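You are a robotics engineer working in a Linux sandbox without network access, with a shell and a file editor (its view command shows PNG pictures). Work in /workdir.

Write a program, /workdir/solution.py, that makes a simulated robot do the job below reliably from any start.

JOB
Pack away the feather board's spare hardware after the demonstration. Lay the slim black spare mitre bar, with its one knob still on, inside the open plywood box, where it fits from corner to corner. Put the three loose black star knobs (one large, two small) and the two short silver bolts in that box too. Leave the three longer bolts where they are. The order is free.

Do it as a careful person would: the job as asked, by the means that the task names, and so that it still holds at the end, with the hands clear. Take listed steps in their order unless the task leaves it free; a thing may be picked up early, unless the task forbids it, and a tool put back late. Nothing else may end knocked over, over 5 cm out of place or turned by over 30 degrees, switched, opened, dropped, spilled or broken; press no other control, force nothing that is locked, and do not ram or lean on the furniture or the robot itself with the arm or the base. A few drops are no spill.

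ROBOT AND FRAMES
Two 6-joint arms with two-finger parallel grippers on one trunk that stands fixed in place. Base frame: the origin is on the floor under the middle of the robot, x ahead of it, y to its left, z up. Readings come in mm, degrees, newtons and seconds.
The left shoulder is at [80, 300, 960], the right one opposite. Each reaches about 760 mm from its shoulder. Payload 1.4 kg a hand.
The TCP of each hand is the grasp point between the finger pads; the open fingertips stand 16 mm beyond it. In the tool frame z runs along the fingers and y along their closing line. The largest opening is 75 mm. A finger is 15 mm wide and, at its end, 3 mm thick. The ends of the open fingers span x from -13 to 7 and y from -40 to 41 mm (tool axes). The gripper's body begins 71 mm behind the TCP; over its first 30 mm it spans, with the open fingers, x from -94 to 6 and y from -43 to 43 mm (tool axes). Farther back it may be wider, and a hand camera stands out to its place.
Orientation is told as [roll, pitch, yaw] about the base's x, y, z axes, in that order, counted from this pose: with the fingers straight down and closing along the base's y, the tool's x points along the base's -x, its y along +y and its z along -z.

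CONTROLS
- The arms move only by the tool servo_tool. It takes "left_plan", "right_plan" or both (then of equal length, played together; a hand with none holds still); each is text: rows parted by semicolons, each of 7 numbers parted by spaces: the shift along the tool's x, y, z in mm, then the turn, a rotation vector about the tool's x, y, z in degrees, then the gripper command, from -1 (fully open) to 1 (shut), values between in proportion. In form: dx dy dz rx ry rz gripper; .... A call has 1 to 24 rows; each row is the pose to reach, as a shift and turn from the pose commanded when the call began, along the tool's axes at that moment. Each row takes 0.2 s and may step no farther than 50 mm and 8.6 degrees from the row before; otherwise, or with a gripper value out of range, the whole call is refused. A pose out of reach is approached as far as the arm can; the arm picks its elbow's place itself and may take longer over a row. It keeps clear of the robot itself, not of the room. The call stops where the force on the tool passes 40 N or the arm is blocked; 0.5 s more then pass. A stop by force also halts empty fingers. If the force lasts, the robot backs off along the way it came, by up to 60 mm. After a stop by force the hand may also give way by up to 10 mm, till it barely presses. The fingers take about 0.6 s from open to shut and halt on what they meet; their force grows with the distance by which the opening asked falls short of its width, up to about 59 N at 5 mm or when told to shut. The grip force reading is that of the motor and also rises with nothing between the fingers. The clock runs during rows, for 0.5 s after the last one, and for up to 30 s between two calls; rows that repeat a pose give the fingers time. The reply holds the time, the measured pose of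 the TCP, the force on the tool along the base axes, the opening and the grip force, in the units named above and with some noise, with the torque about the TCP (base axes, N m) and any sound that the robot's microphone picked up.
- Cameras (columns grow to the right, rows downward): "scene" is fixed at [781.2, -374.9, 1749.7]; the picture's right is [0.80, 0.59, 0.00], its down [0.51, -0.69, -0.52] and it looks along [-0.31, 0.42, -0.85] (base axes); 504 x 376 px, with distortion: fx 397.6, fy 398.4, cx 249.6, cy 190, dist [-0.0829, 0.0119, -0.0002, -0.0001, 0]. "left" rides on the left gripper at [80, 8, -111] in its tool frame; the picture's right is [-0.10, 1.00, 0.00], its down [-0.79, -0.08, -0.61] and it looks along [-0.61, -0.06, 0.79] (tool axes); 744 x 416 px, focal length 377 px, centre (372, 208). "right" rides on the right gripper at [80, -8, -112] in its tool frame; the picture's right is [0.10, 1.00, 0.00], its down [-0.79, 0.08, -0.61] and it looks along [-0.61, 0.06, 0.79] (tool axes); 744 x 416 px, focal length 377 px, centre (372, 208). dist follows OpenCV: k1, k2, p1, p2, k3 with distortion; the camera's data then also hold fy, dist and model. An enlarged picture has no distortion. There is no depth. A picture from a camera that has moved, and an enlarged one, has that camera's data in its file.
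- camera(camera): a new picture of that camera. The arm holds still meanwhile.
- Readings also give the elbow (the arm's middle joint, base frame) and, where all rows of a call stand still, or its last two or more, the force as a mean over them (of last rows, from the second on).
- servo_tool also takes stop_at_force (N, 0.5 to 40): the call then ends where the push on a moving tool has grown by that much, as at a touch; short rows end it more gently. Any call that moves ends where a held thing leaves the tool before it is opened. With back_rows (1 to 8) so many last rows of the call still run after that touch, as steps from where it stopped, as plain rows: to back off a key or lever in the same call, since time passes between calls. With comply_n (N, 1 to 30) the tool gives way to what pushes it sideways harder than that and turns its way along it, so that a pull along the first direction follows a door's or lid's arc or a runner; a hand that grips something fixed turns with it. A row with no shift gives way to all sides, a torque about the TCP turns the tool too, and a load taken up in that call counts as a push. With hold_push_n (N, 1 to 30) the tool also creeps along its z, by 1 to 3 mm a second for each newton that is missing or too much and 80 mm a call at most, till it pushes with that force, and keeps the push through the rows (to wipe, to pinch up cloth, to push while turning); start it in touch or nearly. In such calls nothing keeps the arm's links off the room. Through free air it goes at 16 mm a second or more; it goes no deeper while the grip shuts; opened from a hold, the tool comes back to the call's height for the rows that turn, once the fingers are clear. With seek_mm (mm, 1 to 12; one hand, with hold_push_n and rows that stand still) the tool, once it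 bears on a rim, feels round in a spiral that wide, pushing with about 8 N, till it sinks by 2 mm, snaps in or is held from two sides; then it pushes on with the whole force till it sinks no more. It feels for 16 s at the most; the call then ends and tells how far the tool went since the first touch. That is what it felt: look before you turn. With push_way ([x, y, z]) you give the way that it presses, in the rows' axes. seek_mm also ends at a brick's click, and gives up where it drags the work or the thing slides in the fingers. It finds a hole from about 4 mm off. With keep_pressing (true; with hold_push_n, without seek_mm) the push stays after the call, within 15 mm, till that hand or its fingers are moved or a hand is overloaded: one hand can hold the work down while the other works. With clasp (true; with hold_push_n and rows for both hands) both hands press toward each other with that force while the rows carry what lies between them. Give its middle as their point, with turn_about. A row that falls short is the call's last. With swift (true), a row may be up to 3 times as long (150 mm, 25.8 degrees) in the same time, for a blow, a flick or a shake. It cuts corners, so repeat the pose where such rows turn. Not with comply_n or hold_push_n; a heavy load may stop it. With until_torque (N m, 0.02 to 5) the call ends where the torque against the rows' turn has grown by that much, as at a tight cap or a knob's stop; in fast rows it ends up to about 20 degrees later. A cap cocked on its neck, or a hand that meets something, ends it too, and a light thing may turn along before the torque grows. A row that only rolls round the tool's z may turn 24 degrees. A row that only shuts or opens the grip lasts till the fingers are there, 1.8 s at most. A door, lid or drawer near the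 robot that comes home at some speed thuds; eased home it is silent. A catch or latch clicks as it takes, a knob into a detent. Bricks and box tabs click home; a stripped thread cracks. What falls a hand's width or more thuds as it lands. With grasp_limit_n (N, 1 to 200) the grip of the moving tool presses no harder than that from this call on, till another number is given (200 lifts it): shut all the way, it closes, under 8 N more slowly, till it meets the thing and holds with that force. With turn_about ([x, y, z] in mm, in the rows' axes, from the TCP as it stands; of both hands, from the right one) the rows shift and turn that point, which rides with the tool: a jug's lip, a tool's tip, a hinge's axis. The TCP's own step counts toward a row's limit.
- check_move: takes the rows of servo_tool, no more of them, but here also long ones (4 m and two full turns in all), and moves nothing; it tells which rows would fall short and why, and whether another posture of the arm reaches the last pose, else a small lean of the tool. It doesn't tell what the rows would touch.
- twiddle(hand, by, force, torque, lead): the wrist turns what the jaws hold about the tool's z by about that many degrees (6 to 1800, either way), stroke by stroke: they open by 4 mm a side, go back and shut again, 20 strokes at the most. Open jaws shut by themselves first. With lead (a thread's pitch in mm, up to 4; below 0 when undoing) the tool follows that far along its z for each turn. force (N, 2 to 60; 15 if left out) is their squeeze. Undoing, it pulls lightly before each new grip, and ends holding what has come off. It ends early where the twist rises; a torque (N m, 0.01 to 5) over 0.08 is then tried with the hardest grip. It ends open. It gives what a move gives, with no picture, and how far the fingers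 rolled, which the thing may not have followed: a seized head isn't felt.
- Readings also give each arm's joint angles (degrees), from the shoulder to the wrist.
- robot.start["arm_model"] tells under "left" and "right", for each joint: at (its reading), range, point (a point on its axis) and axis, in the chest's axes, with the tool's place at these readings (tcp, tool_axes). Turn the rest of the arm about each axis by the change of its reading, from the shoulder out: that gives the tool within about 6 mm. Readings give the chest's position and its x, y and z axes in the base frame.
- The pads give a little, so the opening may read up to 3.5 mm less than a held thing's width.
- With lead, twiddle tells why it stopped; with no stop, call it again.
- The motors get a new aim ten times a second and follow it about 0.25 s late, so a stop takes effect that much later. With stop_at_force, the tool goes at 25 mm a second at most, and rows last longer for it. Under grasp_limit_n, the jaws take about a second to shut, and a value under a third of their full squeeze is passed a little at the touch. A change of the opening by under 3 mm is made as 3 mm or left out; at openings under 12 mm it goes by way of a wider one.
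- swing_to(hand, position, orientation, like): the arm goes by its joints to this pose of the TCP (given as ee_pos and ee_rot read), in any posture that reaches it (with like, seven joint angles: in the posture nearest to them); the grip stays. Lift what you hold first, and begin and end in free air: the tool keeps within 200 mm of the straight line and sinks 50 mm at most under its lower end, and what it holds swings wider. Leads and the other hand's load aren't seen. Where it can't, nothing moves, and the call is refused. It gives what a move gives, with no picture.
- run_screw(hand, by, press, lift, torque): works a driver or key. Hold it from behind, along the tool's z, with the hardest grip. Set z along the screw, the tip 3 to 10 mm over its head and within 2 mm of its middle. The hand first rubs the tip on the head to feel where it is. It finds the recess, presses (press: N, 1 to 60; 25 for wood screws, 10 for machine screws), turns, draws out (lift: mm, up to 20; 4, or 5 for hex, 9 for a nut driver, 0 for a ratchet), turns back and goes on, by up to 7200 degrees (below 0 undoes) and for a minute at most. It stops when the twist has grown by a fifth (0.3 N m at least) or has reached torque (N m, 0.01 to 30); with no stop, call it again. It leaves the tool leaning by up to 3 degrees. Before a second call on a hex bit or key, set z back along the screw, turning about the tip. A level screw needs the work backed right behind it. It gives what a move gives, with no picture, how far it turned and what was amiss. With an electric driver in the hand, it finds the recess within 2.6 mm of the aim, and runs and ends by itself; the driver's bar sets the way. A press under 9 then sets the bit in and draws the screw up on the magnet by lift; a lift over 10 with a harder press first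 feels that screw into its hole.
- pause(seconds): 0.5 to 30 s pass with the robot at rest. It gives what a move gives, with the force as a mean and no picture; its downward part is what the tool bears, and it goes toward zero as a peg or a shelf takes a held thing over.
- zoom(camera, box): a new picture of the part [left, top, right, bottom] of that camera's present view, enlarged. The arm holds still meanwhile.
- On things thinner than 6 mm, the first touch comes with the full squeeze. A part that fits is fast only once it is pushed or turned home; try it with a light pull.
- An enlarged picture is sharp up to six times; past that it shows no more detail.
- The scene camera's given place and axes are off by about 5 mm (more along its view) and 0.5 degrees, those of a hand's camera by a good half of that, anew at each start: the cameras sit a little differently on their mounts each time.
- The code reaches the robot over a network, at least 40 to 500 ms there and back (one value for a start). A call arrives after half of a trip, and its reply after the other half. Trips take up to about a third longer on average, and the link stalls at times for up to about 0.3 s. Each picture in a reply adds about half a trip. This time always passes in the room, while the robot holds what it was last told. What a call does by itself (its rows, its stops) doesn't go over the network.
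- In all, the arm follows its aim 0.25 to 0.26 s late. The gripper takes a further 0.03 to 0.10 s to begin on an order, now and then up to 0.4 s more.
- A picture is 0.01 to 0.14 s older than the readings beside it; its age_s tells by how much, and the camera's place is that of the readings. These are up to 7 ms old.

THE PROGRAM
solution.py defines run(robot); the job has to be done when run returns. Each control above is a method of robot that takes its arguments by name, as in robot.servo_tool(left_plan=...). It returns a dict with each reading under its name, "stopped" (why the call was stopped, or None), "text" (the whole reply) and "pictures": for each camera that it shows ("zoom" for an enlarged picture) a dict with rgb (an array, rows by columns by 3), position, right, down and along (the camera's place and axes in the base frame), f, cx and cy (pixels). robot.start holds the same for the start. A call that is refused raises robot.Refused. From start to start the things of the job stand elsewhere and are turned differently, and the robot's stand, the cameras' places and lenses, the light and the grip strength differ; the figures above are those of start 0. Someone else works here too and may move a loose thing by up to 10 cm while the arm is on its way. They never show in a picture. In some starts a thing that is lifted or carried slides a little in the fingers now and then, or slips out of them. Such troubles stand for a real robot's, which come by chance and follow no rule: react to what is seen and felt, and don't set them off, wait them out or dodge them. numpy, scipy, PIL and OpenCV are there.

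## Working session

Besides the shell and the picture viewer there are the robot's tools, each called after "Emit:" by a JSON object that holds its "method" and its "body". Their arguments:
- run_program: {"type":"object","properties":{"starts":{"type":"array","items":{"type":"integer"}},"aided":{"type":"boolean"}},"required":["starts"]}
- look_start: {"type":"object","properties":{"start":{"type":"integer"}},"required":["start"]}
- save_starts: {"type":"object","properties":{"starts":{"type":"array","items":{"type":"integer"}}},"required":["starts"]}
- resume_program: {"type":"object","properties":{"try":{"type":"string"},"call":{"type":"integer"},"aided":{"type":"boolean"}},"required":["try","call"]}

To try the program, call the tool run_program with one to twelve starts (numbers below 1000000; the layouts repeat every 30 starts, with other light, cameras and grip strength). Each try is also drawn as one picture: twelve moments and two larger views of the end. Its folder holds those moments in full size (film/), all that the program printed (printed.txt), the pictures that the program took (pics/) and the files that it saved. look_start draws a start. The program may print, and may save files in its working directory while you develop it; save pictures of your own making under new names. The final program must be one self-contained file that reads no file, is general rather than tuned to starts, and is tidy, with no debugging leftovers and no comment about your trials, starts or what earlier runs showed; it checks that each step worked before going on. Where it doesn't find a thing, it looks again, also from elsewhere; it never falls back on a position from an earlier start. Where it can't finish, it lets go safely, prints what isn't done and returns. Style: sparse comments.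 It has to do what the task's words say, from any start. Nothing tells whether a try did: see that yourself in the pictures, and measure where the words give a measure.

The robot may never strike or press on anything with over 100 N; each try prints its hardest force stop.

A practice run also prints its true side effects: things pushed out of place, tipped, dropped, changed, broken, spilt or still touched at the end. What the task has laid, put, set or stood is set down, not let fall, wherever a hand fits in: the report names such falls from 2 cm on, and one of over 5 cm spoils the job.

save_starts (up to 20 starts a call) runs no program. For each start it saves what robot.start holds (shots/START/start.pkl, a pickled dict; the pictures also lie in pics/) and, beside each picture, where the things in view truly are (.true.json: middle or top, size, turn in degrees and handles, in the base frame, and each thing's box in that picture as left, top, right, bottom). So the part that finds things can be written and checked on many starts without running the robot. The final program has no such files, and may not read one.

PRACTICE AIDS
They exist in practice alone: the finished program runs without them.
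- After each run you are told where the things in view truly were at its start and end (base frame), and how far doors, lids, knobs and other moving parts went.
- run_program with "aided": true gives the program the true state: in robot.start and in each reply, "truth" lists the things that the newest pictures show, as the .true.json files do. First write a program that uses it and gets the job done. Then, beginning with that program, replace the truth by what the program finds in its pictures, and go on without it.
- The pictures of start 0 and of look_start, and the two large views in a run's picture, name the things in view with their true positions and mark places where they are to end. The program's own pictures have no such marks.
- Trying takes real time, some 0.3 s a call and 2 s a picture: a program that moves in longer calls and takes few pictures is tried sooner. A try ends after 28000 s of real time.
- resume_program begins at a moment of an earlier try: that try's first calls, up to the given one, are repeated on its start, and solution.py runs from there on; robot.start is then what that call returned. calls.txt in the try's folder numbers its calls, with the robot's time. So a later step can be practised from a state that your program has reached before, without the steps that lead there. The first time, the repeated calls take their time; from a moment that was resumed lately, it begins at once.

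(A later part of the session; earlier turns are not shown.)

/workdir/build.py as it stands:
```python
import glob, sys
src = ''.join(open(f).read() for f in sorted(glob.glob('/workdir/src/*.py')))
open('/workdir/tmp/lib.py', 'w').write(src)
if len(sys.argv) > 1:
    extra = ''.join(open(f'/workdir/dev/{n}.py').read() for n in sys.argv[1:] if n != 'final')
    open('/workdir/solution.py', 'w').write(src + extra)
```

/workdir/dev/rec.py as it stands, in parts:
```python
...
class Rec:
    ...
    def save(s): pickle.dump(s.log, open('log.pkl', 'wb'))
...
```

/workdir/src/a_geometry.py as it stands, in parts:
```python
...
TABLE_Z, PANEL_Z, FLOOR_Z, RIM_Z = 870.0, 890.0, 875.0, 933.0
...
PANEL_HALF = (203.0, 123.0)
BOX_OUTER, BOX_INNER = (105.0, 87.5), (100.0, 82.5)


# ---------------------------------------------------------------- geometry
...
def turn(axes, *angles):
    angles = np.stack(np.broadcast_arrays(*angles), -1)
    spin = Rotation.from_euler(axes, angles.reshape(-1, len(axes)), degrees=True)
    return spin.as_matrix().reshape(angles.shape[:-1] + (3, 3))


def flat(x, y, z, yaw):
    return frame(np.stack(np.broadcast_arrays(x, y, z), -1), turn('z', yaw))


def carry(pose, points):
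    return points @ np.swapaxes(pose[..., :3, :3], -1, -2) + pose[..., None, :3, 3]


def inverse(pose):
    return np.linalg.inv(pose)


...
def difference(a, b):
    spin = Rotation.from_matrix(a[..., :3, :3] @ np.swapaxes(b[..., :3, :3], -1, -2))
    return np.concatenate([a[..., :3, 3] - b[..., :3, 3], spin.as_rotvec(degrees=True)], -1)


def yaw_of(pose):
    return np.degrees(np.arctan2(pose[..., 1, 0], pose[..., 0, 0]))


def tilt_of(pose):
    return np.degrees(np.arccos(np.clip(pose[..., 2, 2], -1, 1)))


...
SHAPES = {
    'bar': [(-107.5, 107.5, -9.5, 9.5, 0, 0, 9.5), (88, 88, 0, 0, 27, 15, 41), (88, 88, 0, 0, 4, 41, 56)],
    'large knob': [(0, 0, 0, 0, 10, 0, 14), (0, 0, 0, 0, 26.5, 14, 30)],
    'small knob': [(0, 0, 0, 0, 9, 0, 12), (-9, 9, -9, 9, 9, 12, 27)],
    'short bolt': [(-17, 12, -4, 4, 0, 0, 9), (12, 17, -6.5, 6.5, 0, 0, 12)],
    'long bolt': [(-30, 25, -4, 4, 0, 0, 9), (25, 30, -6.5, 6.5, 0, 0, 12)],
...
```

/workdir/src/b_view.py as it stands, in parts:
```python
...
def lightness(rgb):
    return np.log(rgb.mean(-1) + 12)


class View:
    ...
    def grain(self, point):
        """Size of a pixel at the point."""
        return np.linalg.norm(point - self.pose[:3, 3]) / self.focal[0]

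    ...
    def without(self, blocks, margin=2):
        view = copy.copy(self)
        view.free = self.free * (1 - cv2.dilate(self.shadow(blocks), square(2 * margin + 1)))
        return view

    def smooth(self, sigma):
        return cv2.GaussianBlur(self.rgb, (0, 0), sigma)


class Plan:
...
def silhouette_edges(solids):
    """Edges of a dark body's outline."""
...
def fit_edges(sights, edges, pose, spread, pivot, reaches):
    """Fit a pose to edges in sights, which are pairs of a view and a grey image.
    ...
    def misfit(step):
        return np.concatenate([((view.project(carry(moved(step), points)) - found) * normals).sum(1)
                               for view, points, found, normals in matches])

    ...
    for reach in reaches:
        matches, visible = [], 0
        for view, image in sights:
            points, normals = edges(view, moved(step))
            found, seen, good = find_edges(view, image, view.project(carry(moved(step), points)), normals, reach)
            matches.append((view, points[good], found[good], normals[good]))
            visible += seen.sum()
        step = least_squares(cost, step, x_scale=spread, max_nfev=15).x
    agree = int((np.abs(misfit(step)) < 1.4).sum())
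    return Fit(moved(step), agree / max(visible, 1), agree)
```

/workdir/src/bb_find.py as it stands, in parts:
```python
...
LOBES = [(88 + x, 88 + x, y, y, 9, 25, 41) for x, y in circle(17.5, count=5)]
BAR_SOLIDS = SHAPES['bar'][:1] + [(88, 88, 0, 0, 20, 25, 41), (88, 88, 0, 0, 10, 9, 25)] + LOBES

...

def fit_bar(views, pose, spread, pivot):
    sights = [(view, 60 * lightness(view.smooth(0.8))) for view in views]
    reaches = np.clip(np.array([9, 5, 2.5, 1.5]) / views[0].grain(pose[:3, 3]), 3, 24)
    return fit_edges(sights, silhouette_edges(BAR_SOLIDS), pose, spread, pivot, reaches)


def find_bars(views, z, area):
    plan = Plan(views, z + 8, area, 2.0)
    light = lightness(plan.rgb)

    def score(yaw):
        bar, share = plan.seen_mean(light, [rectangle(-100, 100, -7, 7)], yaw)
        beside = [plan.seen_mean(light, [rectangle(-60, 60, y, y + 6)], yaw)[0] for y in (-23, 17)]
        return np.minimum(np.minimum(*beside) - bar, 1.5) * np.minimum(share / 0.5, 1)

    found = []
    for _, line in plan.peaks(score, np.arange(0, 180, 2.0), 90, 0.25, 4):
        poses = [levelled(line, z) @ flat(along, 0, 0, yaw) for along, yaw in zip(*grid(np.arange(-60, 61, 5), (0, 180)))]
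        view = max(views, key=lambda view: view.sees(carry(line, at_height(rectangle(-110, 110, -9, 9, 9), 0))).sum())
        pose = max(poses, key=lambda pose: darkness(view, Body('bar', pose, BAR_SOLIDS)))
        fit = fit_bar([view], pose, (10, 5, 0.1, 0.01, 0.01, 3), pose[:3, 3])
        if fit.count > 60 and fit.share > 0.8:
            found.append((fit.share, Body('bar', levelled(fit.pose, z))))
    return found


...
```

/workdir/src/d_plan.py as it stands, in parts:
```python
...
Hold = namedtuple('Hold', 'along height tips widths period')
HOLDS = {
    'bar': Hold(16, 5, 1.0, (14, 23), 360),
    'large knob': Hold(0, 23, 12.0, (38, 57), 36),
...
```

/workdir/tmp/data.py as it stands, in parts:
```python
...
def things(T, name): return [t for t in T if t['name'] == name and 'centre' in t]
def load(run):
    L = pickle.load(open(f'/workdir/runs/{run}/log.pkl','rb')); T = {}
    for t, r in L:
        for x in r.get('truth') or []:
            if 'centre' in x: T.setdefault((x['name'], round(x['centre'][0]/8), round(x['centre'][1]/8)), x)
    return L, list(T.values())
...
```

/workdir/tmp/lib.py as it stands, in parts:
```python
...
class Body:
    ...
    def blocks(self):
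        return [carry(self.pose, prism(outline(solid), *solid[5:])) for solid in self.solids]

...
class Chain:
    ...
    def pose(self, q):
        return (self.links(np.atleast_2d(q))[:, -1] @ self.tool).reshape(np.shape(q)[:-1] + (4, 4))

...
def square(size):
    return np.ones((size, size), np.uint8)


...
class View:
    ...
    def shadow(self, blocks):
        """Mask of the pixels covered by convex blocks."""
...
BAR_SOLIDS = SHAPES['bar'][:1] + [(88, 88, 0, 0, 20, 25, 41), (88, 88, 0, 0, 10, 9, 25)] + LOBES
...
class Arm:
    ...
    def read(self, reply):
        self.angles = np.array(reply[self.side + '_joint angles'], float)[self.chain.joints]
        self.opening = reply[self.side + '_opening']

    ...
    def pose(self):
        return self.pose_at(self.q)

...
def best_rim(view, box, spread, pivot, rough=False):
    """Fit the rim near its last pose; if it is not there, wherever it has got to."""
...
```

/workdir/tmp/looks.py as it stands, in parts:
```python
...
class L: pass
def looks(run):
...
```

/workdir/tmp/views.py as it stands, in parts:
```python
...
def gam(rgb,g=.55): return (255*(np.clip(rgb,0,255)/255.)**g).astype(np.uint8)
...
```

```bash
cd /workdir && for s in 29 8 9 10 12 22; do echo "== $s"; grep -v -E '\]    (bar|small|large|short|long) |\] (cal|found|box) ' runs/016_start$s/notes.txt | tr -s ' ' | sed 's/true yaw.*cost/cost/; s/true yaw.*//' | cut -c1-130 | head -24; done
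```

```text
== 29
[22] bar fit 0.61 93
[24] bar fit 0.6 123
[26] bar fit 0.57 132
[28] bar fit 0.8 174
[29] grasp bar [638. 230. 890.] yaw 144 err [-1.3 3.3] cost 10 [-36. 43. 0.] 36.44
[33] bar fit 0.38 63
[33] TROUBLE the bar has moved
[37] bar fit 0.66 102
[39] bar fit 0.59 124
[41] bar fit 0.53 125
[43] bar fit 0.82 215
[44] grasp bar [637. 231. 890.] yaw 144 err [-2. 4.3] cost 9 [-36. 42. 2.] 33.82
[47] bar fit 0.38 64
[47] TROUBLE the bar has moved
[51] bar fit 0.68 104
[53] bar fit 0.6 125
[55] bar fit 0.56 129
[57] bar fit 0.82 168
[58] grasp bar [638. 230. 890.] yaw 144 err [-0.7 3. ] cost 8 [-36. 43. 2.] 32.5
[61] bar fit 0.43 53
[61] TROUBLE the bar has moved
[65] bar fit 0.66 104
[67] bar fit 0.61 127
[69] bar fit 0.56 130
== 8
[25] bar fit 0.91 145
[26] grasp bar [642. 133. 890.] yaw 145 err [3.1 6. ] cost 14 [-35. 45. 3.] 31.01
[29] bar fit 0.36 50
[29] TROUBLE the bar has moved
[33] bar fit 0.73 120
[34] grasp bar [640. 130. 890.] yaw 145 err [1.5 2.8] cost 12 [-35. 45. 2.] 34.57
[37] bar fit 0.37 49
[37] TROUBLE the bar has moved
[41] bar fit 0.58 91
[43] bar fit 0.86 187
[44] grasp bar [646. 127. 890.] yaw 144 err [7.4 0.3] cost 11 [-36. 44. 1.] 36.55
[48] bar fit 0.3 42
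[48] TROUBLE the bar has moved
[52] bar fit 0.92 164
[53] grasp bar [641. 130. 890.] yaw 144 err [1.6 3.3] cost 11 [-36. 44. 1.] 36.01
[56] bar fit 0.36 44
[56] TROUBLE the bar has moved
[60] bar fit 0.74 105
[61] grasp bar [634. 134. 890.] yaw 146 err [-1.3 3.5] cost 7 [-34. 45. 2.] 34.88
[64] bar fit 0.45 56
[64] TROUBLE the bar has moved
[68] bar fit 0.77 115
[69] grasp bar [629. 135. 890.] yaw 147 err [-0.5 3. ] cost 6 [-33. 45. 0.] 37.24
[72] bar fit 0.37 42
== 9
[24] bar fit 0.8 128
[25] grasp bar [633. 176. 890.] yaw 145 err [-6.3 -0.7] cost 14 [-35. 45. 1.] 30.59
[28] bar fit 0.49 65
[28] TROUBLE the bar has moved
[32] bar fit 0.77 124
[33] grasp bar [632. 173. 890.] yaw 145 err [-7.3 -3.6] cost 12 [-35. 44. 2.] 31.82
[36] bar fit 0.34 55
[36] TROUBLE the bar has moved
[40] bar fit 0.76 122
[41] grasp bar [631. 174. 890.] yaw 145 err [-7.6 -3.3] cost 12 [-35. 45. 3.] 30.59
[44] bar fit 0.52 57
[44] TROUBLE the bar has moved
[48] bar fit 0.76 121
[49] grasp bar [632. 173. 890.] yaw 145 err [-7.1 -3.7] cost 12 [-35. 44. 1.] 34.86
[52] bar fit 0.35 52
[52] TROUBLE the bar has moved
[56] bar fit 0.74 119
[57] grasp bar [632. 173. 890.] yaw 145 err [-7.5 -3.6] cost 11 [-35. 44. 3.] 35.0
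[60] bar fit 0.53 58
[60] TROUBLE the bar has moved
[64] bar fit 0.82 130
[65] grasp bar [632. 173. 890.] yaw 145 err [-7. -3.6] cost 12 [-35. 45. 3.] 30.01
[68] bar fit 0.51 59
[68] TROUBLE the bar has moved
== 10
[22] bar fit 0.96 176
[23] grasp bar [634. 127. 890.] yaw 144 err [-5.2 0.1] cost 18 [-36. 44. 2.] 25.78
[27] bar fit 0.54 61
[27] TROUBLE the bar has moved
[31] bar fit 0.84 134
[32] grasp bar [633. 124. 890.] yaw 144 err [-6.2 -3.4] cost 14 [-36. 45. 2.] 33.35
[37] bar fit 0.51 74
[37] TROUBLE the bar has moved
[41] bar fit 0.82 131
[42] grasp bar [632. 124. 890.] yaw 145 err [-5.5 -4.2] cost 14 [-35. 44. 1.] 33.18
[45] bar fit 0.43 65
[45] TROUBLE the bar has moved
[49] bar fit 0.75 122
[50] grasp bar [632. 124. 890.] yaw 144 err [-5.8 -4.1] cost 14 [-36. 44. 1.] 28.37
[53] bar fit 0.53 64
[53] TROUBLE the bar has moved
[57] bar fit 0.81 126
[58] grasp bar [632. 124. 890.] yaw 145 err [-6.2 -3.9] cost 12 [-35. 45. 2.] 29.84
[61] bar fit 0.6 67
[61] TROUBLE the bar has moved
[65] bar fit 0.78 129
[66] grasp bar [631. 125. 890.] yaw 145 err [-7.1 -3.4] cost 13 [-35. 43. 2.] 32.73
[69] bar fit 0.41 54
[69] TROUBLE the bar has moved
== 12
[25] bar fit 0.95 150
[26] grasp bar [645. 132. 890.] yaw 145 err [5.6 4.8] cost 17 [-35. 45. 1.] 28.26
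[30] bar fit 0.44 60
[30] TROUBLE the bar has moved
[34] bar fit 0.8 126
[35] grasp bar [641. 131. 890.] yaw 145 err [2.2 3.6] cost 13 [-35. 45. 2.] 30.9
[38] bar fit 0.45 61
[38] TROUBLE the bar has moved
[42] bar fit 0.75 119
[43] grasp bar [641. 130. 890.] yaw 145 err [2.1 3.4] cost 14 [-35. 45. 2.] 29.5
[47] bar fit 0.37 54
[47] TROUBLE the bar has moved
[51] bar fit 0.8 128
[52] grasp bar [641. 130. 890.] yaw 145 err [2. 3.4] cost 14 [-35. 43. 1.] 28.13
[55] bar fit 0.42 65
[55] TROUBLE the bar has moved
[59] bar fit 0.74 118
[60] grasp bar [641. 130. 890.] yaw 145 err [2.3 3.1] cost 14 [-35. 42. 1.] 30.98
[63] bar fit 0.37 61
[63] TROUBLE the bar has moved
[67] bar fit 0.73 116
[68] grasp bar [640. 131. 890.] yaw 145 err [0.8 3.7] cost 14 [-35. 44. 2.] 30.29
[71] bar fit 0.46 62
[71] TROUBLE the bar has moved
== 22
[25] bar fit 0.82 119
[26] grasp bar [635. 190. 890.] yaw 145 err [-4. 13.4] cost 7 [-35. 39. 1.] 30.52
[31] bar fit 0.72 143
[31] aim [ 3. -7.5 0. ] -0.74 [638. 183. 890.] yaw 145 err [-1. 5.9] 
[35] lower [-1.4 0.4 -0.5]
[36] lower [-3.4 -1.1 -1.6]
[37] lower [-2.2 -0.7 -0.5]
[38] touch 0.09 6.46
[39] touch 2.3 1.79
[40] touch 6.88 -0.58
[41] touched [ 1.7 -1.1 -4.2 -0.2 -0.7 -0.2]
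[43] gripped 17.4 [ 1.7 -1.1 -1. -0.2 -0.7 -0.2]
[46] placing bar cost 9 [-48. 40. -0.] [ -2.7 3.7 -57.1]
[48] rim 0.98 123 [-0.3 3.4 -2.9 -0.2 -0.1 0.1]
[50] rim 0.98 139 [ 1.3 -0.1 1.3 0.1 -0.1 0. ]
[52] lower [ 1.3 -0.5 0.1]
[53] lower [ 1.7 -0.1 -0.3]
[54] lower [ 0.6 -1.2 -1.7]
[55] lower [ 2. -0.7 1.2]
[56] touch 2.23 5.96
[57] touch 5.08 1.15
[58] touch 8.91 0.17
[58] down [ 3.4 -4. -3.1 -0.6 -0.9 -0.1]
[60] TROUBLE the left arm cannot reach
```

```bash
cd /workdir && tail -12 runs/016_start22/notes.txt | cut -c1-150; cd tmp; python3 looks.py 016_start8 25 29 41 43
```

```text
    try: job.work()
         ~~~~~~~~^^
  File "solution.py", line 1427, in work
    self.rise(arm)
    ~~~~~~~~~^^^^^
  File "solution.py", line 1153, in rise
    arm.glide(shifted(arm.pose, arm.way * (HOVER_Z - height)))
    ~~~~~~~~~^^^^^^^^^^^^^^^^^^^^^^^^^^^^^^^^^^^^^^^^^^^^^^^^^
  File "solution.py", line 790, in glide
    raise Trouble(f'the {self.side} arm cannot reach')
<run_path>.Trouble: the left arm cannot reach

[16, 19, 22, 25, 29, 33, 37, 41, 43, 48, 52, 56, 60, 64, 68, 72, 76, 80, 84, 89]
```

View /workdir/tmp/a.png

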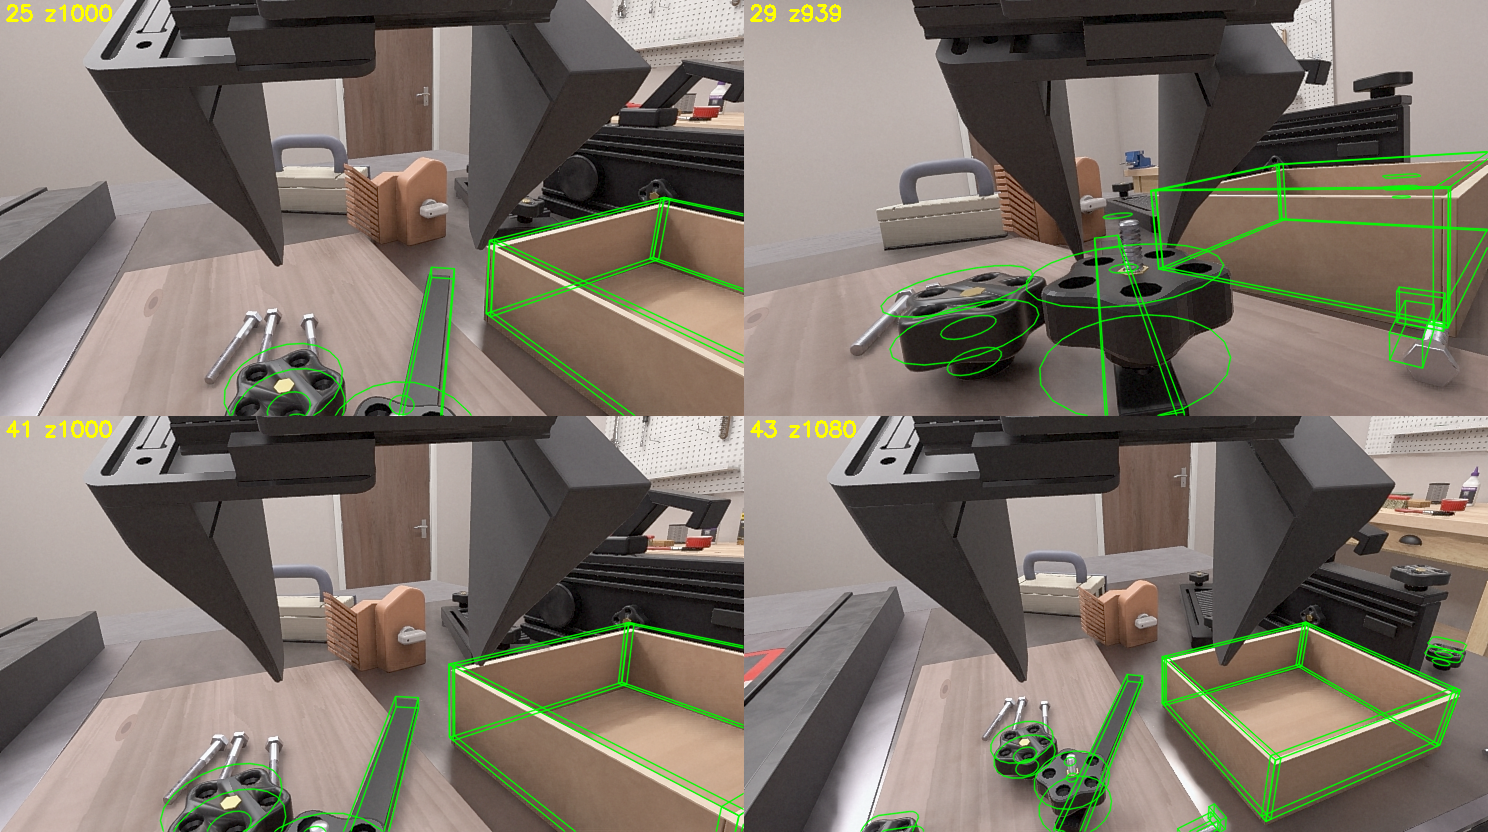

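```bash
cd /workdir/tmp && python3 - <<'E'
from looks import *
ims=[]
for run in ('015_start0','016_start22','016_start15'):
    K=looks(run); L=[l for l in K.values() if l.load and l.load.kind=='bar']
    for l in (L[0],L[-1]):
        b=Body('bar',l.pose@l.load.pose,BAR_SOLIDS)
        im=gam(l.view.rgb,.6).copy(); m=l.view.shadow(b.blocks()); e=cv2.dilate(m,square(3))-m; im[e>0]=(0,255,0); im[l.view.free==0,2]=150
        ims.append(im[::-1,::-1])
save(ims,2,width=1400)
E
grep -E 'TROUBLE|placed|gripped' ../runs/016_start1[35]/notes.txt | cut -d: -f2 | tr -s ' ' | cut -c1-110
```

```text
[37] gripped 17.4 [ 4.8 -0.8 -0.6 -0.3 -0.4 0.1]
[40] TROUBLE the left arm stopped
[73] gripped 17.5 [ 3.1 2. -1. -0.1 -1.8 0.2]
[97] placed [561. 23. 875.] yaw 145 err [ 4.9 -6. ] true yaw 145 tilt 0 z [875.0, 931.0]
[114] gripped 50.8 [-0.6 0.6 1. -0.1 0. 0.1]
[134] placed [613. 15. 875.] yaw -4 err [ 7.8 -8.9] true yaw 72 tilt 0 z [875.0, 905.0]
[149] gripped 0.0 [-1.7 -0. -3.7 0.1 0.2 -0. ]
[150] TROUBLE the fingers missed the small knob
[168] gripped 35.2 [ 1.8 1. 1.1 0.1 -0.3 -0.2]
[189] placed [522. -4. 875.] yaw -23 err [ 3.1 -8.8] true yaw -157 tilt 0 z [875.0, 902.0]
[209] gripped 34.9 [-0.5 -0. -0.8 -0.2 0.1 0.1]
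[230] placed [562. 70. 875.] yaw 105 err [ -0.4 -10.2] true yaw -121 tilt 0 z [875.0, 902.0]
[245] gripped 4.6 [ 0.5 1.1 -0.2 0.2 -0.2 -0. ]
[265] placed [487. 25. 875.] yaw -176 err [ 10. -24.2] true yaw -97 tilt 96 z [870.0, 890.0]
[281] gripped 4.6 [-1.2 2.7 -1.6 0.1 0.2 0.3]
[302] placed [620. 74. 875.] yaw 99 err [ 3.5 -9.3] true yaw 176 tilt 96 z [870.0, 890.0]
[40] gripped 17.4 [-0.4 -1.3 -1. -0. -0.1 0. ]
[53] TROUBLE the bar does not go down into the box
[72] placed [473. 42. 875.] yaw 130 err [-2.6 11.2] true yaw 130 tilt 0 z [875.0, 931.0]
[85] gripped 50.7 [ 1.6 0.6 1.1 0.1 -0.2 0.1]
[102] placed [466. 10. 875.] yaw -45 err [-4.9 6.5] true yaw 27 tilt 0 z [875.0, 905.0]
[114] gripped 35.3 [-0.6 -0.2 -2.4 -0.1 0.3 0.1]
[133] placed [408. 32. 875.] yaw 74 err [-3.4 10.2] true yaw -150 tilt 0 z [875.0, 902.0]
[156] gripped 35.3 [ 1. -0.1 -1.5 -0.2 -0.5 0. ]
[178] placed [506. 72. 875.] yaw 41 err [-0.6 2.9] true yaw -4 tilt 0 z [875.0, 902.0]
[192] gripped 4.5 [-1.5 -0. -0.3 0.3 0. -0. ]
[210] placed [541. 24. 875.] yaw -113 err [5.1 9.7] true yaw 175 tilt 96 z [870.0, 890.0]
[226] gripped 4.5 [-0.4 -0.3 -0.3 -0. -0.2 0. ]
[244] placed [534. 31. 875.] yaw 161 err [0.1 1.2] true yaw -107 tilt 80 z [875.0, 892.0]
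```

View /workdir/tmp/a.png

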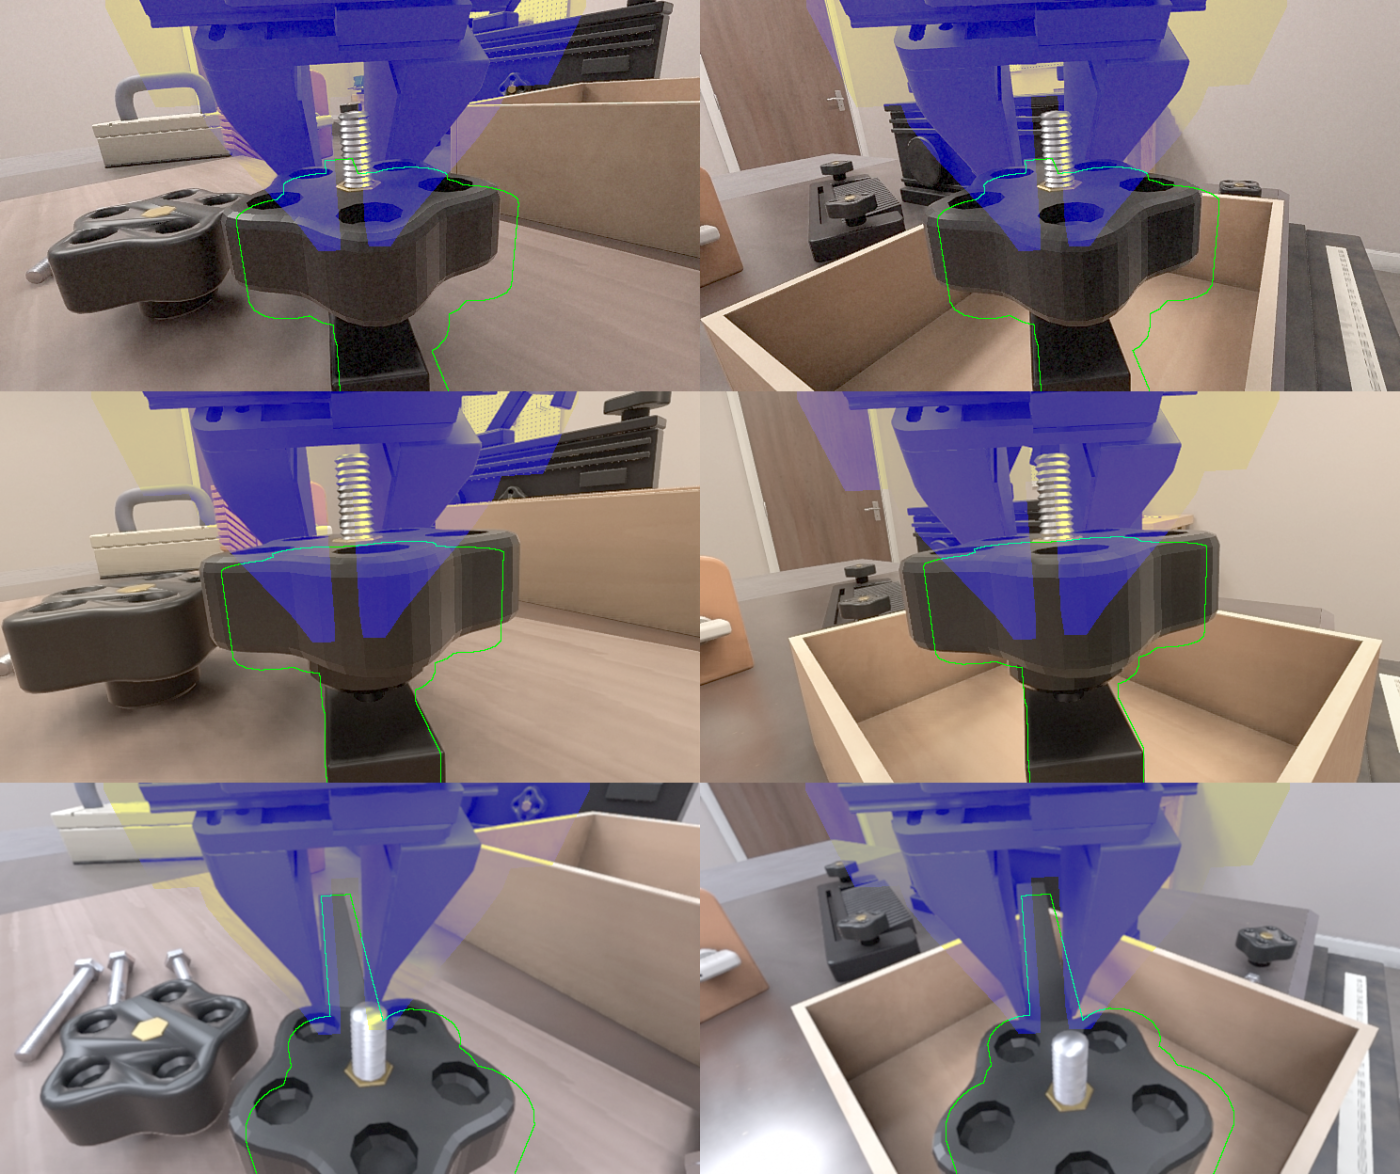

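```bash
cd /workdir && sed -n '1p;10,52p' runs/016_start13/notes.txt | grep -v lower | tr -s ' ' | cut -c1-170; grep -A8 -B14 'missed' runs/016_start13/notes.txt | tr -s ' ' | cut -c1-150; sed -n '1p' runs/016_start15/notes.txt; grep -B12 -A6 'TROUBLE' runs/016_start15/notes.txt | tr -s ' ' | cut -c1-150; python3 - <<'E'
import pickle
L=pickle.load(open('runs/016_start13/log.pkl','rb'))
for n in (38,39,40): print(n,L[n][0],L[n][2].get('stopped'),L[n][2]['text'][:420].replace('\n',' | '))
E
```

```text
[11] box [552. 29. 933.] yaw 2 err [ 5.4 -10. ] true yaw 2 tilt 0 z [870.0, 933.0] board [ 576. -133. 1022.] 0.0 panel [629.9 300. 890. ]
[17] cal left [ 390. 59.5 1028.3] 1.0 288 [ 4.7 2.5 -1.7 1. 0.4 -0. ]
[20] cal left [ 456.4 176. 1058.6] 1.0 287 [-1.7 -3.1 2.1 -0. -0.1 0.1]
[22] bar fit 0.81 123
[23] grasp bar [591. 219. 890.] yaw 145 err [ 2.3 -7.6] true yaw 144 tilt 0 z [890.0, 946.0] cost 7 [-35. 31. 1.] 35.96
[27] bar fit 0.88 156
[27] aim [ 1. -0.4 0. ] -0.15 [592. 219. 890.] yaw 145 err [ 3.4 -8.1] true yaw 144 tilt 0 z [890.0, 946.0]
[32] touch 2.39 5.5
[33] touch 4.47 1.92
[34] touch 7.67 0.8
[35] touched [ 4.7 -0.7 -3.1 -0.3 -0.4 0.1]
[37] gripped 17.4 [ 4.8 -0.8 -0.6 -0.3 -0.4 0.1]
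[40] TROUBLE the left arm stopped: stopped in row 7 (left hand): the held thing left the tool; the commanded pose is now the measured one
[45] cal right [ 408.9 -100.7 1093.8] 1.0 264 [ 7.1 -20.4 -13.6 -2.8 3. 0.8]
[48] cal right [ 445.4 -99. 1026. ] 1.0 278 [ 1.6 4.9 -0.6 -0. 1. 0.5]
[51] cal right [ 386.7 4.3 1058.7] 0.99 277 [ 1.9 -4.6 1.8 0.1 -0.6 0.1]
[58] bar fit 0.86 118
[59] grasp bar [574. 240. 890.] yaw 146 err [ 1.9 -10. ] true yaw 145 tilt 0 z [890.0, 946.0] cost 16 [-34. 31. 1.] 26.2
[62] bar fit 0.74 88
[62] aim [-1.7 1.7 0. ] -0.3 [572. 242. 890.] yaw 146 err [ 0.2 -8.3] true yaw 145 tilt 0 z [890.0, 946.0]
[67] touch 4.52 4.37
[68] touch 6.5 2.02
[69] touch 7.7 2.81
[70] touch 11.34 0.36
[71] touched [ 3.1 1.4 -3.6 -0. -1.8 0.2]
[73] gripped 17.5 [ 3.1 2. -1. -0.1 -1.8 0.2]
[76] placing bar cost 11 [-35. 31. -3.] [ 1.8 -3.8 -54.2]
[78] rim 1.0 103 [ 2.2 2. -0.1 -0.2 -0.1 0.1]
[82] rim 1.0 120 [ 0.1 0.2 -0.7 0.1 0.1 0.1]
[90] touch 0.72 5.76
[91] touch 3.68 1.04
[92] touch 6.24 1.45
[93] touch 8.15 2.09
[93] down [ 6.3 -1.9 -7.8 -0.8 -1.6 0.1]
[97] placed [561. 23. 875.] yaw 145 err [ 4.9 -6. ] true yaw 145 tilt 0 z [875.0, 931.0]
[99] found [(0.95, 'large knob', array([584., 299., 890.]))]
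[127] lower [ 0.1 -0.2 0.1]
[128] lower [-0.3 -0.3 3.4]
[129] touch 5.39 5.03
[130] touch 8.75 0.65
[130] down [-0.3 -0.2 0.7 -0.2 -0.6 0.1]
[134] placed [613. 15. 875.] yaw -4 err [ 7.8 -8.9] true yaw 72 tilt 0 z [875.0, 905.0]
[136] found [(1.18, 'small knob', array([556., 398., 890.]))]
[137] grasp small knob [556. 398. 890.] yaw 10 err [ 3.2 -10.2] true yaw -122 tilt 0 z [890.0, 917.0] cost 1 [11. 31. 2.] 69.0
[141] found [(1.08, 'small knob', array([556., 398., 890.]))]
[141] aim [-0.6 0.2 0. ] 0.0 [556. 398. 890.] yaw 10 err [ 2.6 -10. ] true yaw -122 tilt 0 z [890.0, 917.0]
[143] lower [0.3 0.8 3.2]
[144] lower [ 0.5 -0.5 4.9]
[145] lower [-0.3 0.7 2.5]
[149] gripped 0.0 [-1.7 -0. -3.7 0.1 0.2 -0. ]
[150] TROUBLE the fingers missed the small knob
[154] found []
[156] found [(1.19, 'small knob', array([483., 371., 890.]))]
[157] grasp small knob [483. 371. 890.] yaw 12 err [ 1.8 -8.2] true yaw -121 tilt 0 z [890.0, 917.0] cost 1 [13. 30. 1.] 68.35
[161] found [(1.09, 'small knob', array([483., 369., 890.]))]
[161] aim [ 0.2 -2.2 0. ] 2.0 [483. 369. 890.] yaw 14 err [ 2. -10.4] true yaw -121 tilt 0 z [890.0, 917.0]
[163] lower [-0.3 -0. -1. ]
[164] lower [ 1.5 -0.1 1.8]
[165] lower [-0.5 0.6 0. ]
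[11] box [470.  47. 933.] yaw 168 err [1.5 9.7] true yaw 167 tilt 0 z [870.0, 933.0] board [ 522. -119. 1022.] 0.0 panel [577.8 322.6 890. ]
[35] lower [-1.1 -1.8 -1.9]
[36] touch 1.08 4.06
[37] touch 4.96 0.12
[38] touched [-0.4 -1.3 -2.6 -0. -0.1 0. ]
[40] gripped 17.4 [-0.4 -1.3 -1. -0. -0.1 0. ]
[43] placing bar cost 9 [-50. 19. 2.] [ -3.1 3.3 -57.4]
[45] rim 0.93 135 [-1.2 0.5 -0.9 0.3 0.1 0. ]
[49] rim 0.94 143 [-0.3 -1. 0. -0.1 -0.2 -0. ]
[51] lower [ 4.2 -2.5 5.9]
[52] lower [11. -7.5 10. ]
[53] touch 12.21 1.8
[53] down [12.7 -5.9 40.7 -2.1 -3.4 0.1]
[53] TROUBLE the bar does not go down into the box
[55] placing bar cost 9 [-50. 19. 2.] [ -3.1 3.3 -57.4]
[57] rim 0.93 137 [-0.8 1.6 -1.2 0.3 0. 0.1]
[60] rim 0.94 141 [-0.2 -0.6 -0.2 0.1 0. 0.1]
[62] lower [0.2 0.1 0.6]
[63] lower [ 0.6 -0.1 1.4]
[64] lower [0.8 0.2 0.1]
38 camera None taken
39 servo_tool None t: 68.2 | left_ee_pos: [565.4, 244.0, 919.3] | left_ee_rot: [-2.7, -32.6, -27.4] | left_contact_force: [4.4, -0.7, -1.4] | left_moment: [-0.02, -0.06, 0.05] | left_opening: 17.4 | left_grasp_force: 59.6 | left_joint angles: [3.1, 36.3, 0.0, 73.3, 41.3, 74.6, -21.1] | left_elbow: [235.9, 291.0, 1172.9] | right_ee_pos: [247.7, -429.3, 1029.2] | right_ee_rot: [-0.2, -10.2, -29.6] | right_contact_force: [1.0, 0.3, 1.2] | right_moment: [0.03, 0.
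40 servo_tool stopped in row 7 (left hand): the held thing left the tool; the commanded pose is now the measured one t: 71.0 | left_ee_pos: [539.2, 262.5, 987.8] | left_ee_rot: [-2.3, -33.1, -27.7] | left_contact_force: [-0.2, -0.2, 0.7] | left_moment: [-0.01, 0.01, 0.01] | left_opening: 0.0 | left_grasp_force: 45.7 | left_joint angles: [0.9, 28.8, 0.0, 69.4, 52.5, 73.6, -23.2] | left_elbow: [206.7, 297.9, 1191.0] | right_ee_pos: [247.7, -429.3, 1029.1] | right_ee_rot: [-0.3, -10.2, -29.5] | right_contact_force: [-0.2, 0.9, 0.1] | right_moment: [-0.01, -0
```

```bash
cd /workdir
python3 - <<'E'
p='src/b_view.py'; s=open(p).read()
s=s.replace("agree = int((np.abs(misfit(step)) < 1.4).sum())","agree = int((np.abs(misfit(step)) < 0.47 * reaches[-1]).sum())")
open(p,'w').write(s)
p='src/bb_find.py'; s=open(p).read()
s=s.replace("""BAR_SOLIDS = SHAPES['bar'][:1] + [(88, 88, 0, 0, 20, 25, 41), (88, 88, 0, 0, 10, 9, 25)] + LOBES""",
"""BAR_SOLIDS = SHAPES['bar'][:1] + [(88, 88, 0, 0, 20, 25, 41), (88, 88, 0, 0, 10, 12, 25)] + LOBES""")
a=s.index("def fit_bar("); b=s.index("def find_bars")
s=s[:a]+'''def fit_bar(view, pose, spread):
    """Fit the bar's outline; it may turn about the place where it is gripped."""
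    pivot, knob = carry(pose, np.array([[BAR_BALANCE, 0, 5], [88, 0, 33]]))
    reaches = np.clip(np.array([9, 5, 2.5, 1.4]) / view.grain(knob), 3, 48)
    return fit_edges([(view, 60 * lightness(view.smooth(0.8)))], silhouette_edges(BAR_SOLIDS), pose, spread, pivot, reaches)


'''+s[b:]
s=s.replace("fit = fit_bar([view], pose, (10, 5, 0.1, 0.01, 0.01, 3), pose[:3, 3])","fit = fit_bar(view, pose, (10, 5, 0.1, 0.01, 0.01, 3))")
open(p,'w').write(s)
p='src/a_geometry.py'; s=open(p).read()
s=s.replace("BOX_OUTER, BOX_INNER = (105.0, 87.5), (100.0, 82.5)\n","BOX_OUTER, BOX_INNER = (105.0, 87.5), (100.0, 82.5)\nBAR_BALANCE = 16.0\n")
open(p,'w').write(s)
p='src/d_plan.py'; s=open(p).read()
s=s.replace("Hold(16, 5,","Hold(BAR_BALANCE, 5,")
open(p,'w').write(s)
E
python3 build.py; cd tmp; cat > t21.py <<'E'
from looks import *
import time
def truth_rel(l):
    T=l.truth; b=things(T,'plywood box'); k=things(T,'threaded star knob'); r=things(T,'spare mitre bar')
    return b and b[0],k and k[0],r and r[0]
ims=[]
for run in sys.argv[1:]:
    K=looks(run); box0=None
    for n,l in K.items():
        b,k,r=truth_rel(l); box0=box0 or b
        bars=[t for t in l.room.loose if t.kind=='bar']
        if l.load and l.load.kind=='bar':
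            pose=l.pose@l.load.pose; spread=(6,2,2,1.5,6,1.5); v=l.view; tag='held'
        elif bars and not l.load and l.pose[2,3]<960:
            pose=bars[0].pose; spread=(6,6,3,.3,.3,1); tag='near'
            v=l.view.without([blk for body in l.room.loose if body is not bars[0] for blk in body.blocks()])
        else: continue
        t=time.time(); f=fit_bar(v,pose,spread); t=time.time()-t
        vb=l.view.without(Body('bar',f.pose).blocks(),8)
        rim=best_rim(vb,l.room.box.pose,(4,4,4,1,1,1),l.pose[:3,3])
        tb=flat(*box0['centre'][:2],RIM_Z,box0['yaw']); tb=tb@flat(0,0,0,180*round(yaw_of(inverse(tb)@rim.pose)/180))
        def err(p):
            w=tb@inverse(rim.pose)@p; return (turn('z',-yaw_of(w))@(carry(w,np.array([[88,0,28.]]))[0]-k['centre'])) if k else None
        print(run[4:],n,tag,f'{f.share:.2f}',f.count,'step',difference(inverse(pose)@f.pose,np.eye(4)),'rim %.2f'%rim.share,'e0',err(pose),'e',err(f.pose),'tilt %.0f'%tilt_of(inverse(rim.pose)@f.pose),r and r['tilt'])
        if len(ims)<12 and (tag=='held' or n<32):
            im=gam(l.view.rgb,.6).copy(); m=l.view.shadow(Body('',f.pose,BAR_SOLIDS).blocks()); e=cv2.dilate(m,square(3))-m; im[e>0]=(0,255,0); ims.append(im[::-1,::-1])
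        if tag=='near' and n>40: break
save(ims,3,width=1500)
E
python3 t21.py 015_start0 016_start15 016_start22 016_start13 016_start8 016_start29 016_start9 016_start10 015_start6
```

```text
start0 29 near 0.78 166 step [ 0.4  3.2 -1.9 -0.   0.1 -0.4] rim 1.00 e0 [ 3.1 -2.5  1. ] e [ 3.5  0.2 -1. ] tilt 0 0
start0 38 held 0.68 62 step [-9.4 -3.1  0.6  0.5  0.8  0.8] rim 0.92 e0 [ 6.4  1.3 -2. ] e [-2.6 -0.8 -2.6] tilt 1 1
start0 42 held 0.83 73 step [-9.7 -2.9  0.7  0.4  0.9  1.1] rim 0.99 e0 [ 4.8  1.3 -1.9] e [-4.4 -0.  -2.6] tilt 1 0
start0 46 held 0.76 59 step [-7.3 -3.7 -1.2  0.4 -0.6  1.1] rim 1.00 e0 [ 5.1  2.4 -2.1] e [-2.5  0.2 -2.3] tilt 1 0
start15 32 near 0.89 216 step [-0.6  0.8 -3.7 -0.   0.2  0. ] rim 1.00 e0 [ 2.4 -0.2  0.4] e [ 2.   0.8 -3.6] tilt 0 0
start15 41 held 0.62 41 step [-0.9 -2.8  0.6  0.2  0.3  0.5] rim 0.87 e0 [ 3.2  1.6 -1.2] e [ 2.4 -0.5 -1. ] tilt 1 1
start15 45 held 0.25 15 step [-0.4 -1.   0.4  0.7  0.4 -0.6] rim 0.93 e0 [ 3.6  1.4 -0.8] e [ 3.4 -0.9 -1. ] tilt 1 2
start15 49 held 0.25 14 step [ 0.1 -1.   0.5  0.5 -0.  -0.7] rim 0.94 e0 [ 3.3  1.7 -1.5] e [ 3.5 -0.6 -0.9] tilt 1 2
start15 57 held 0.57 25 step [-7.5  0.2  1.2 -0.2  5.8  0.2] rim 0.93 e0 [3.2 0.9 2.8] e [-1.8  1.4 -5. ] tilt 6 3
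start15 60 held 0.44 27 step [-6.1 -1.7  0.4  0.5  4.9  1.1] rim 0.94 e0 [2.7 1.7 3.2] e [-1.3  1.2 -4. ] tilt 5 4
start22 31 near 0.71 143 step [-7.   4.4 -1.4 -0.2 -0.2 -0.7] rim 0.99 e0 [ 3.  -3.  -0.8] e [-4.2  0.4 -1.8] tilt 0 0
start22 44 held 0.71 50 step [-1.2 -0.2 -1.8  0.2 -1.8  0.2] rim 0.64 e0 [356.7  -8.1  -6.6] e [354.5  -9.4  -5.6] tilt 2 0
start22 48 held 0.80 55 step [-1.2 -0.5 -3.7  0.2 -3.3  0.2] rim 0.98 e0 [-2.9  0.7 -5.7] e [-5.9  0.3 -4.4] tilt 4 1
start22 50 held 0.75 53 step [-1.5 -1.2 -1.5  0.1 -1.4  0.3] rim 0.97 e0 [-4.1  0.7 -2. ] e [-6.3 -0.1 -1.4] tilt 2 2
start13 27 near 0.83 147 step [-0.  -0.1 -2.6 -0.1  0.   0.1] rim 1.00 e0 [3.5 0.9 1.5] e [ 3.5  1.  -1.2] tilt 0 0
start13 38 held 0.59 39 step [-0.5  0.6 -1.1  0.5  0.1 -0.1] rim 0.97 e0 [-1.9  0.6 -1.3] e [-2.3  0.7 -2.6] tilt 1 0
start13 62 near 0.78 95 step [-1.  -0.1 -2.5 -0.1  0.2 -0.1] rim 1.00 e0 [2.5 2.5 0.6] e [ 1.6  2.3 -2.2] tilt 0 0
start8 29 near 0.55 88 step [-13.6   3.4  -6.3  -0.3  -0.   -0.1] rim 0.96 e0 [11.7 -7.6  3.5] e [-1.9 -4.1 -2.7] tilt 0 0
start8 37 near 0.55 92 step [-13.5  -2.2  -6.3  -0.2   0.2   0.9] rim 0.89 e0 [ 8.6 -1.5  3.1] e [-4.9 -2.  -3.4] tilt 1 0
start8 48 near 0.50 87 step [-6.3  0.8 -6.7 -0.2  0.1  0.2] rim 0.94 e0 [-0.3 -0.1  2.5] e [-6.6  1.3 -4.2] tilt 1 0
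start29 33 near 0.57 98 step [-11.9   0.6  -3.1  -0.1   0.1  -0.2] rim 0.84 e0 [-0.3  3.2 -2.3] e [-12.2   3.6  -5.6] tilt 0 0
start29 47 near 0.50 89 step [-14.9  -0.7  -3.8  -0.1  -0.2   0.6] rim 0.85 e0 [ 0.9  3.3 -2.9] e [-14.1   3.6  -6.4] tilt 0 0
start9 28 near 0.65 98 step [-11.    2.5  -3.8  -0.3   0.2   0.4] rim 0.78 e0 [ 3.1 -1.4 -0.2] e [-7.9  2.  -4.3] tilt 0 0
start9 36 near 0.48 79 step [-9.2 -2.  -3.8 -0.1  0.1  1.7] rim 0.77 e0 [ 3.   1.8 -0.5] e [-6.1  2.6 -4.5] tilt 0 0
start9 44 near 0.69 83 step [-10.6  -4.   -3.9  -0.2   0.1   2.6] rim 0.87 e0 [ 2.6 -5.2  0.2] e [-8.2 -4.7 -3.9] tilt 0 0
start10 27 near 0.72 89 step [-10.3   1.4  -2.4  -0.1   0.3   0.4] rim 0.98 e0 [ 3.5 -2.7 -0.2] e [-6.7 -0.7 -3. ] tilt 0 0
start10 37 near 0.59 97 step [-6.4 -0.3 -2.7 -0.  -0.1  0.3] rim 1.00 e0 [ 1.2 -0.2  0.4] e [-5.2  0.1 -2. ] tilt 0 0
start10 45 near 0.59 92 step [-10.2  -1.3  -3.5  -0.1   0.2   0.8] rim 0.99 e0 [ 1.6 -0.3  0.1] e [-8.5 -0.2 -3.7] tilt 0 0
start6 26 near 0.78 190 step [-3.2  4.  -2.7 -0.1  0.1 -0.5] rim 1.00 e0 [ 5.1 -0.4 -0. ] e [ 1.9  2.9 -3. ] tilt 0 0
start6 36 held 0.67 52 step [-3.3 -2.5 -2.2 -0.8 -0.6  0.7] rim 0.87 e0 [3.9 5.1 0.4] e [ 0.3  4.1 -0.9] tilt 2 0
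start6 40 held 0.60 45 step [-7.7  0.3  3.1 -0.2  4.4 -0.2] rim 1.00 e0 [3.1 1.3 0.1] e [-2.7  1.3 -3.7] tilt 5 1
start6 44 held 0.57 44 step [-6.3 -2.7  1.5 -0.7  3.   1.2] rim 1.00 e0 [2.8 1.4 0. ] e [-2.2  0.9 -3.1] tilt 3 1
```

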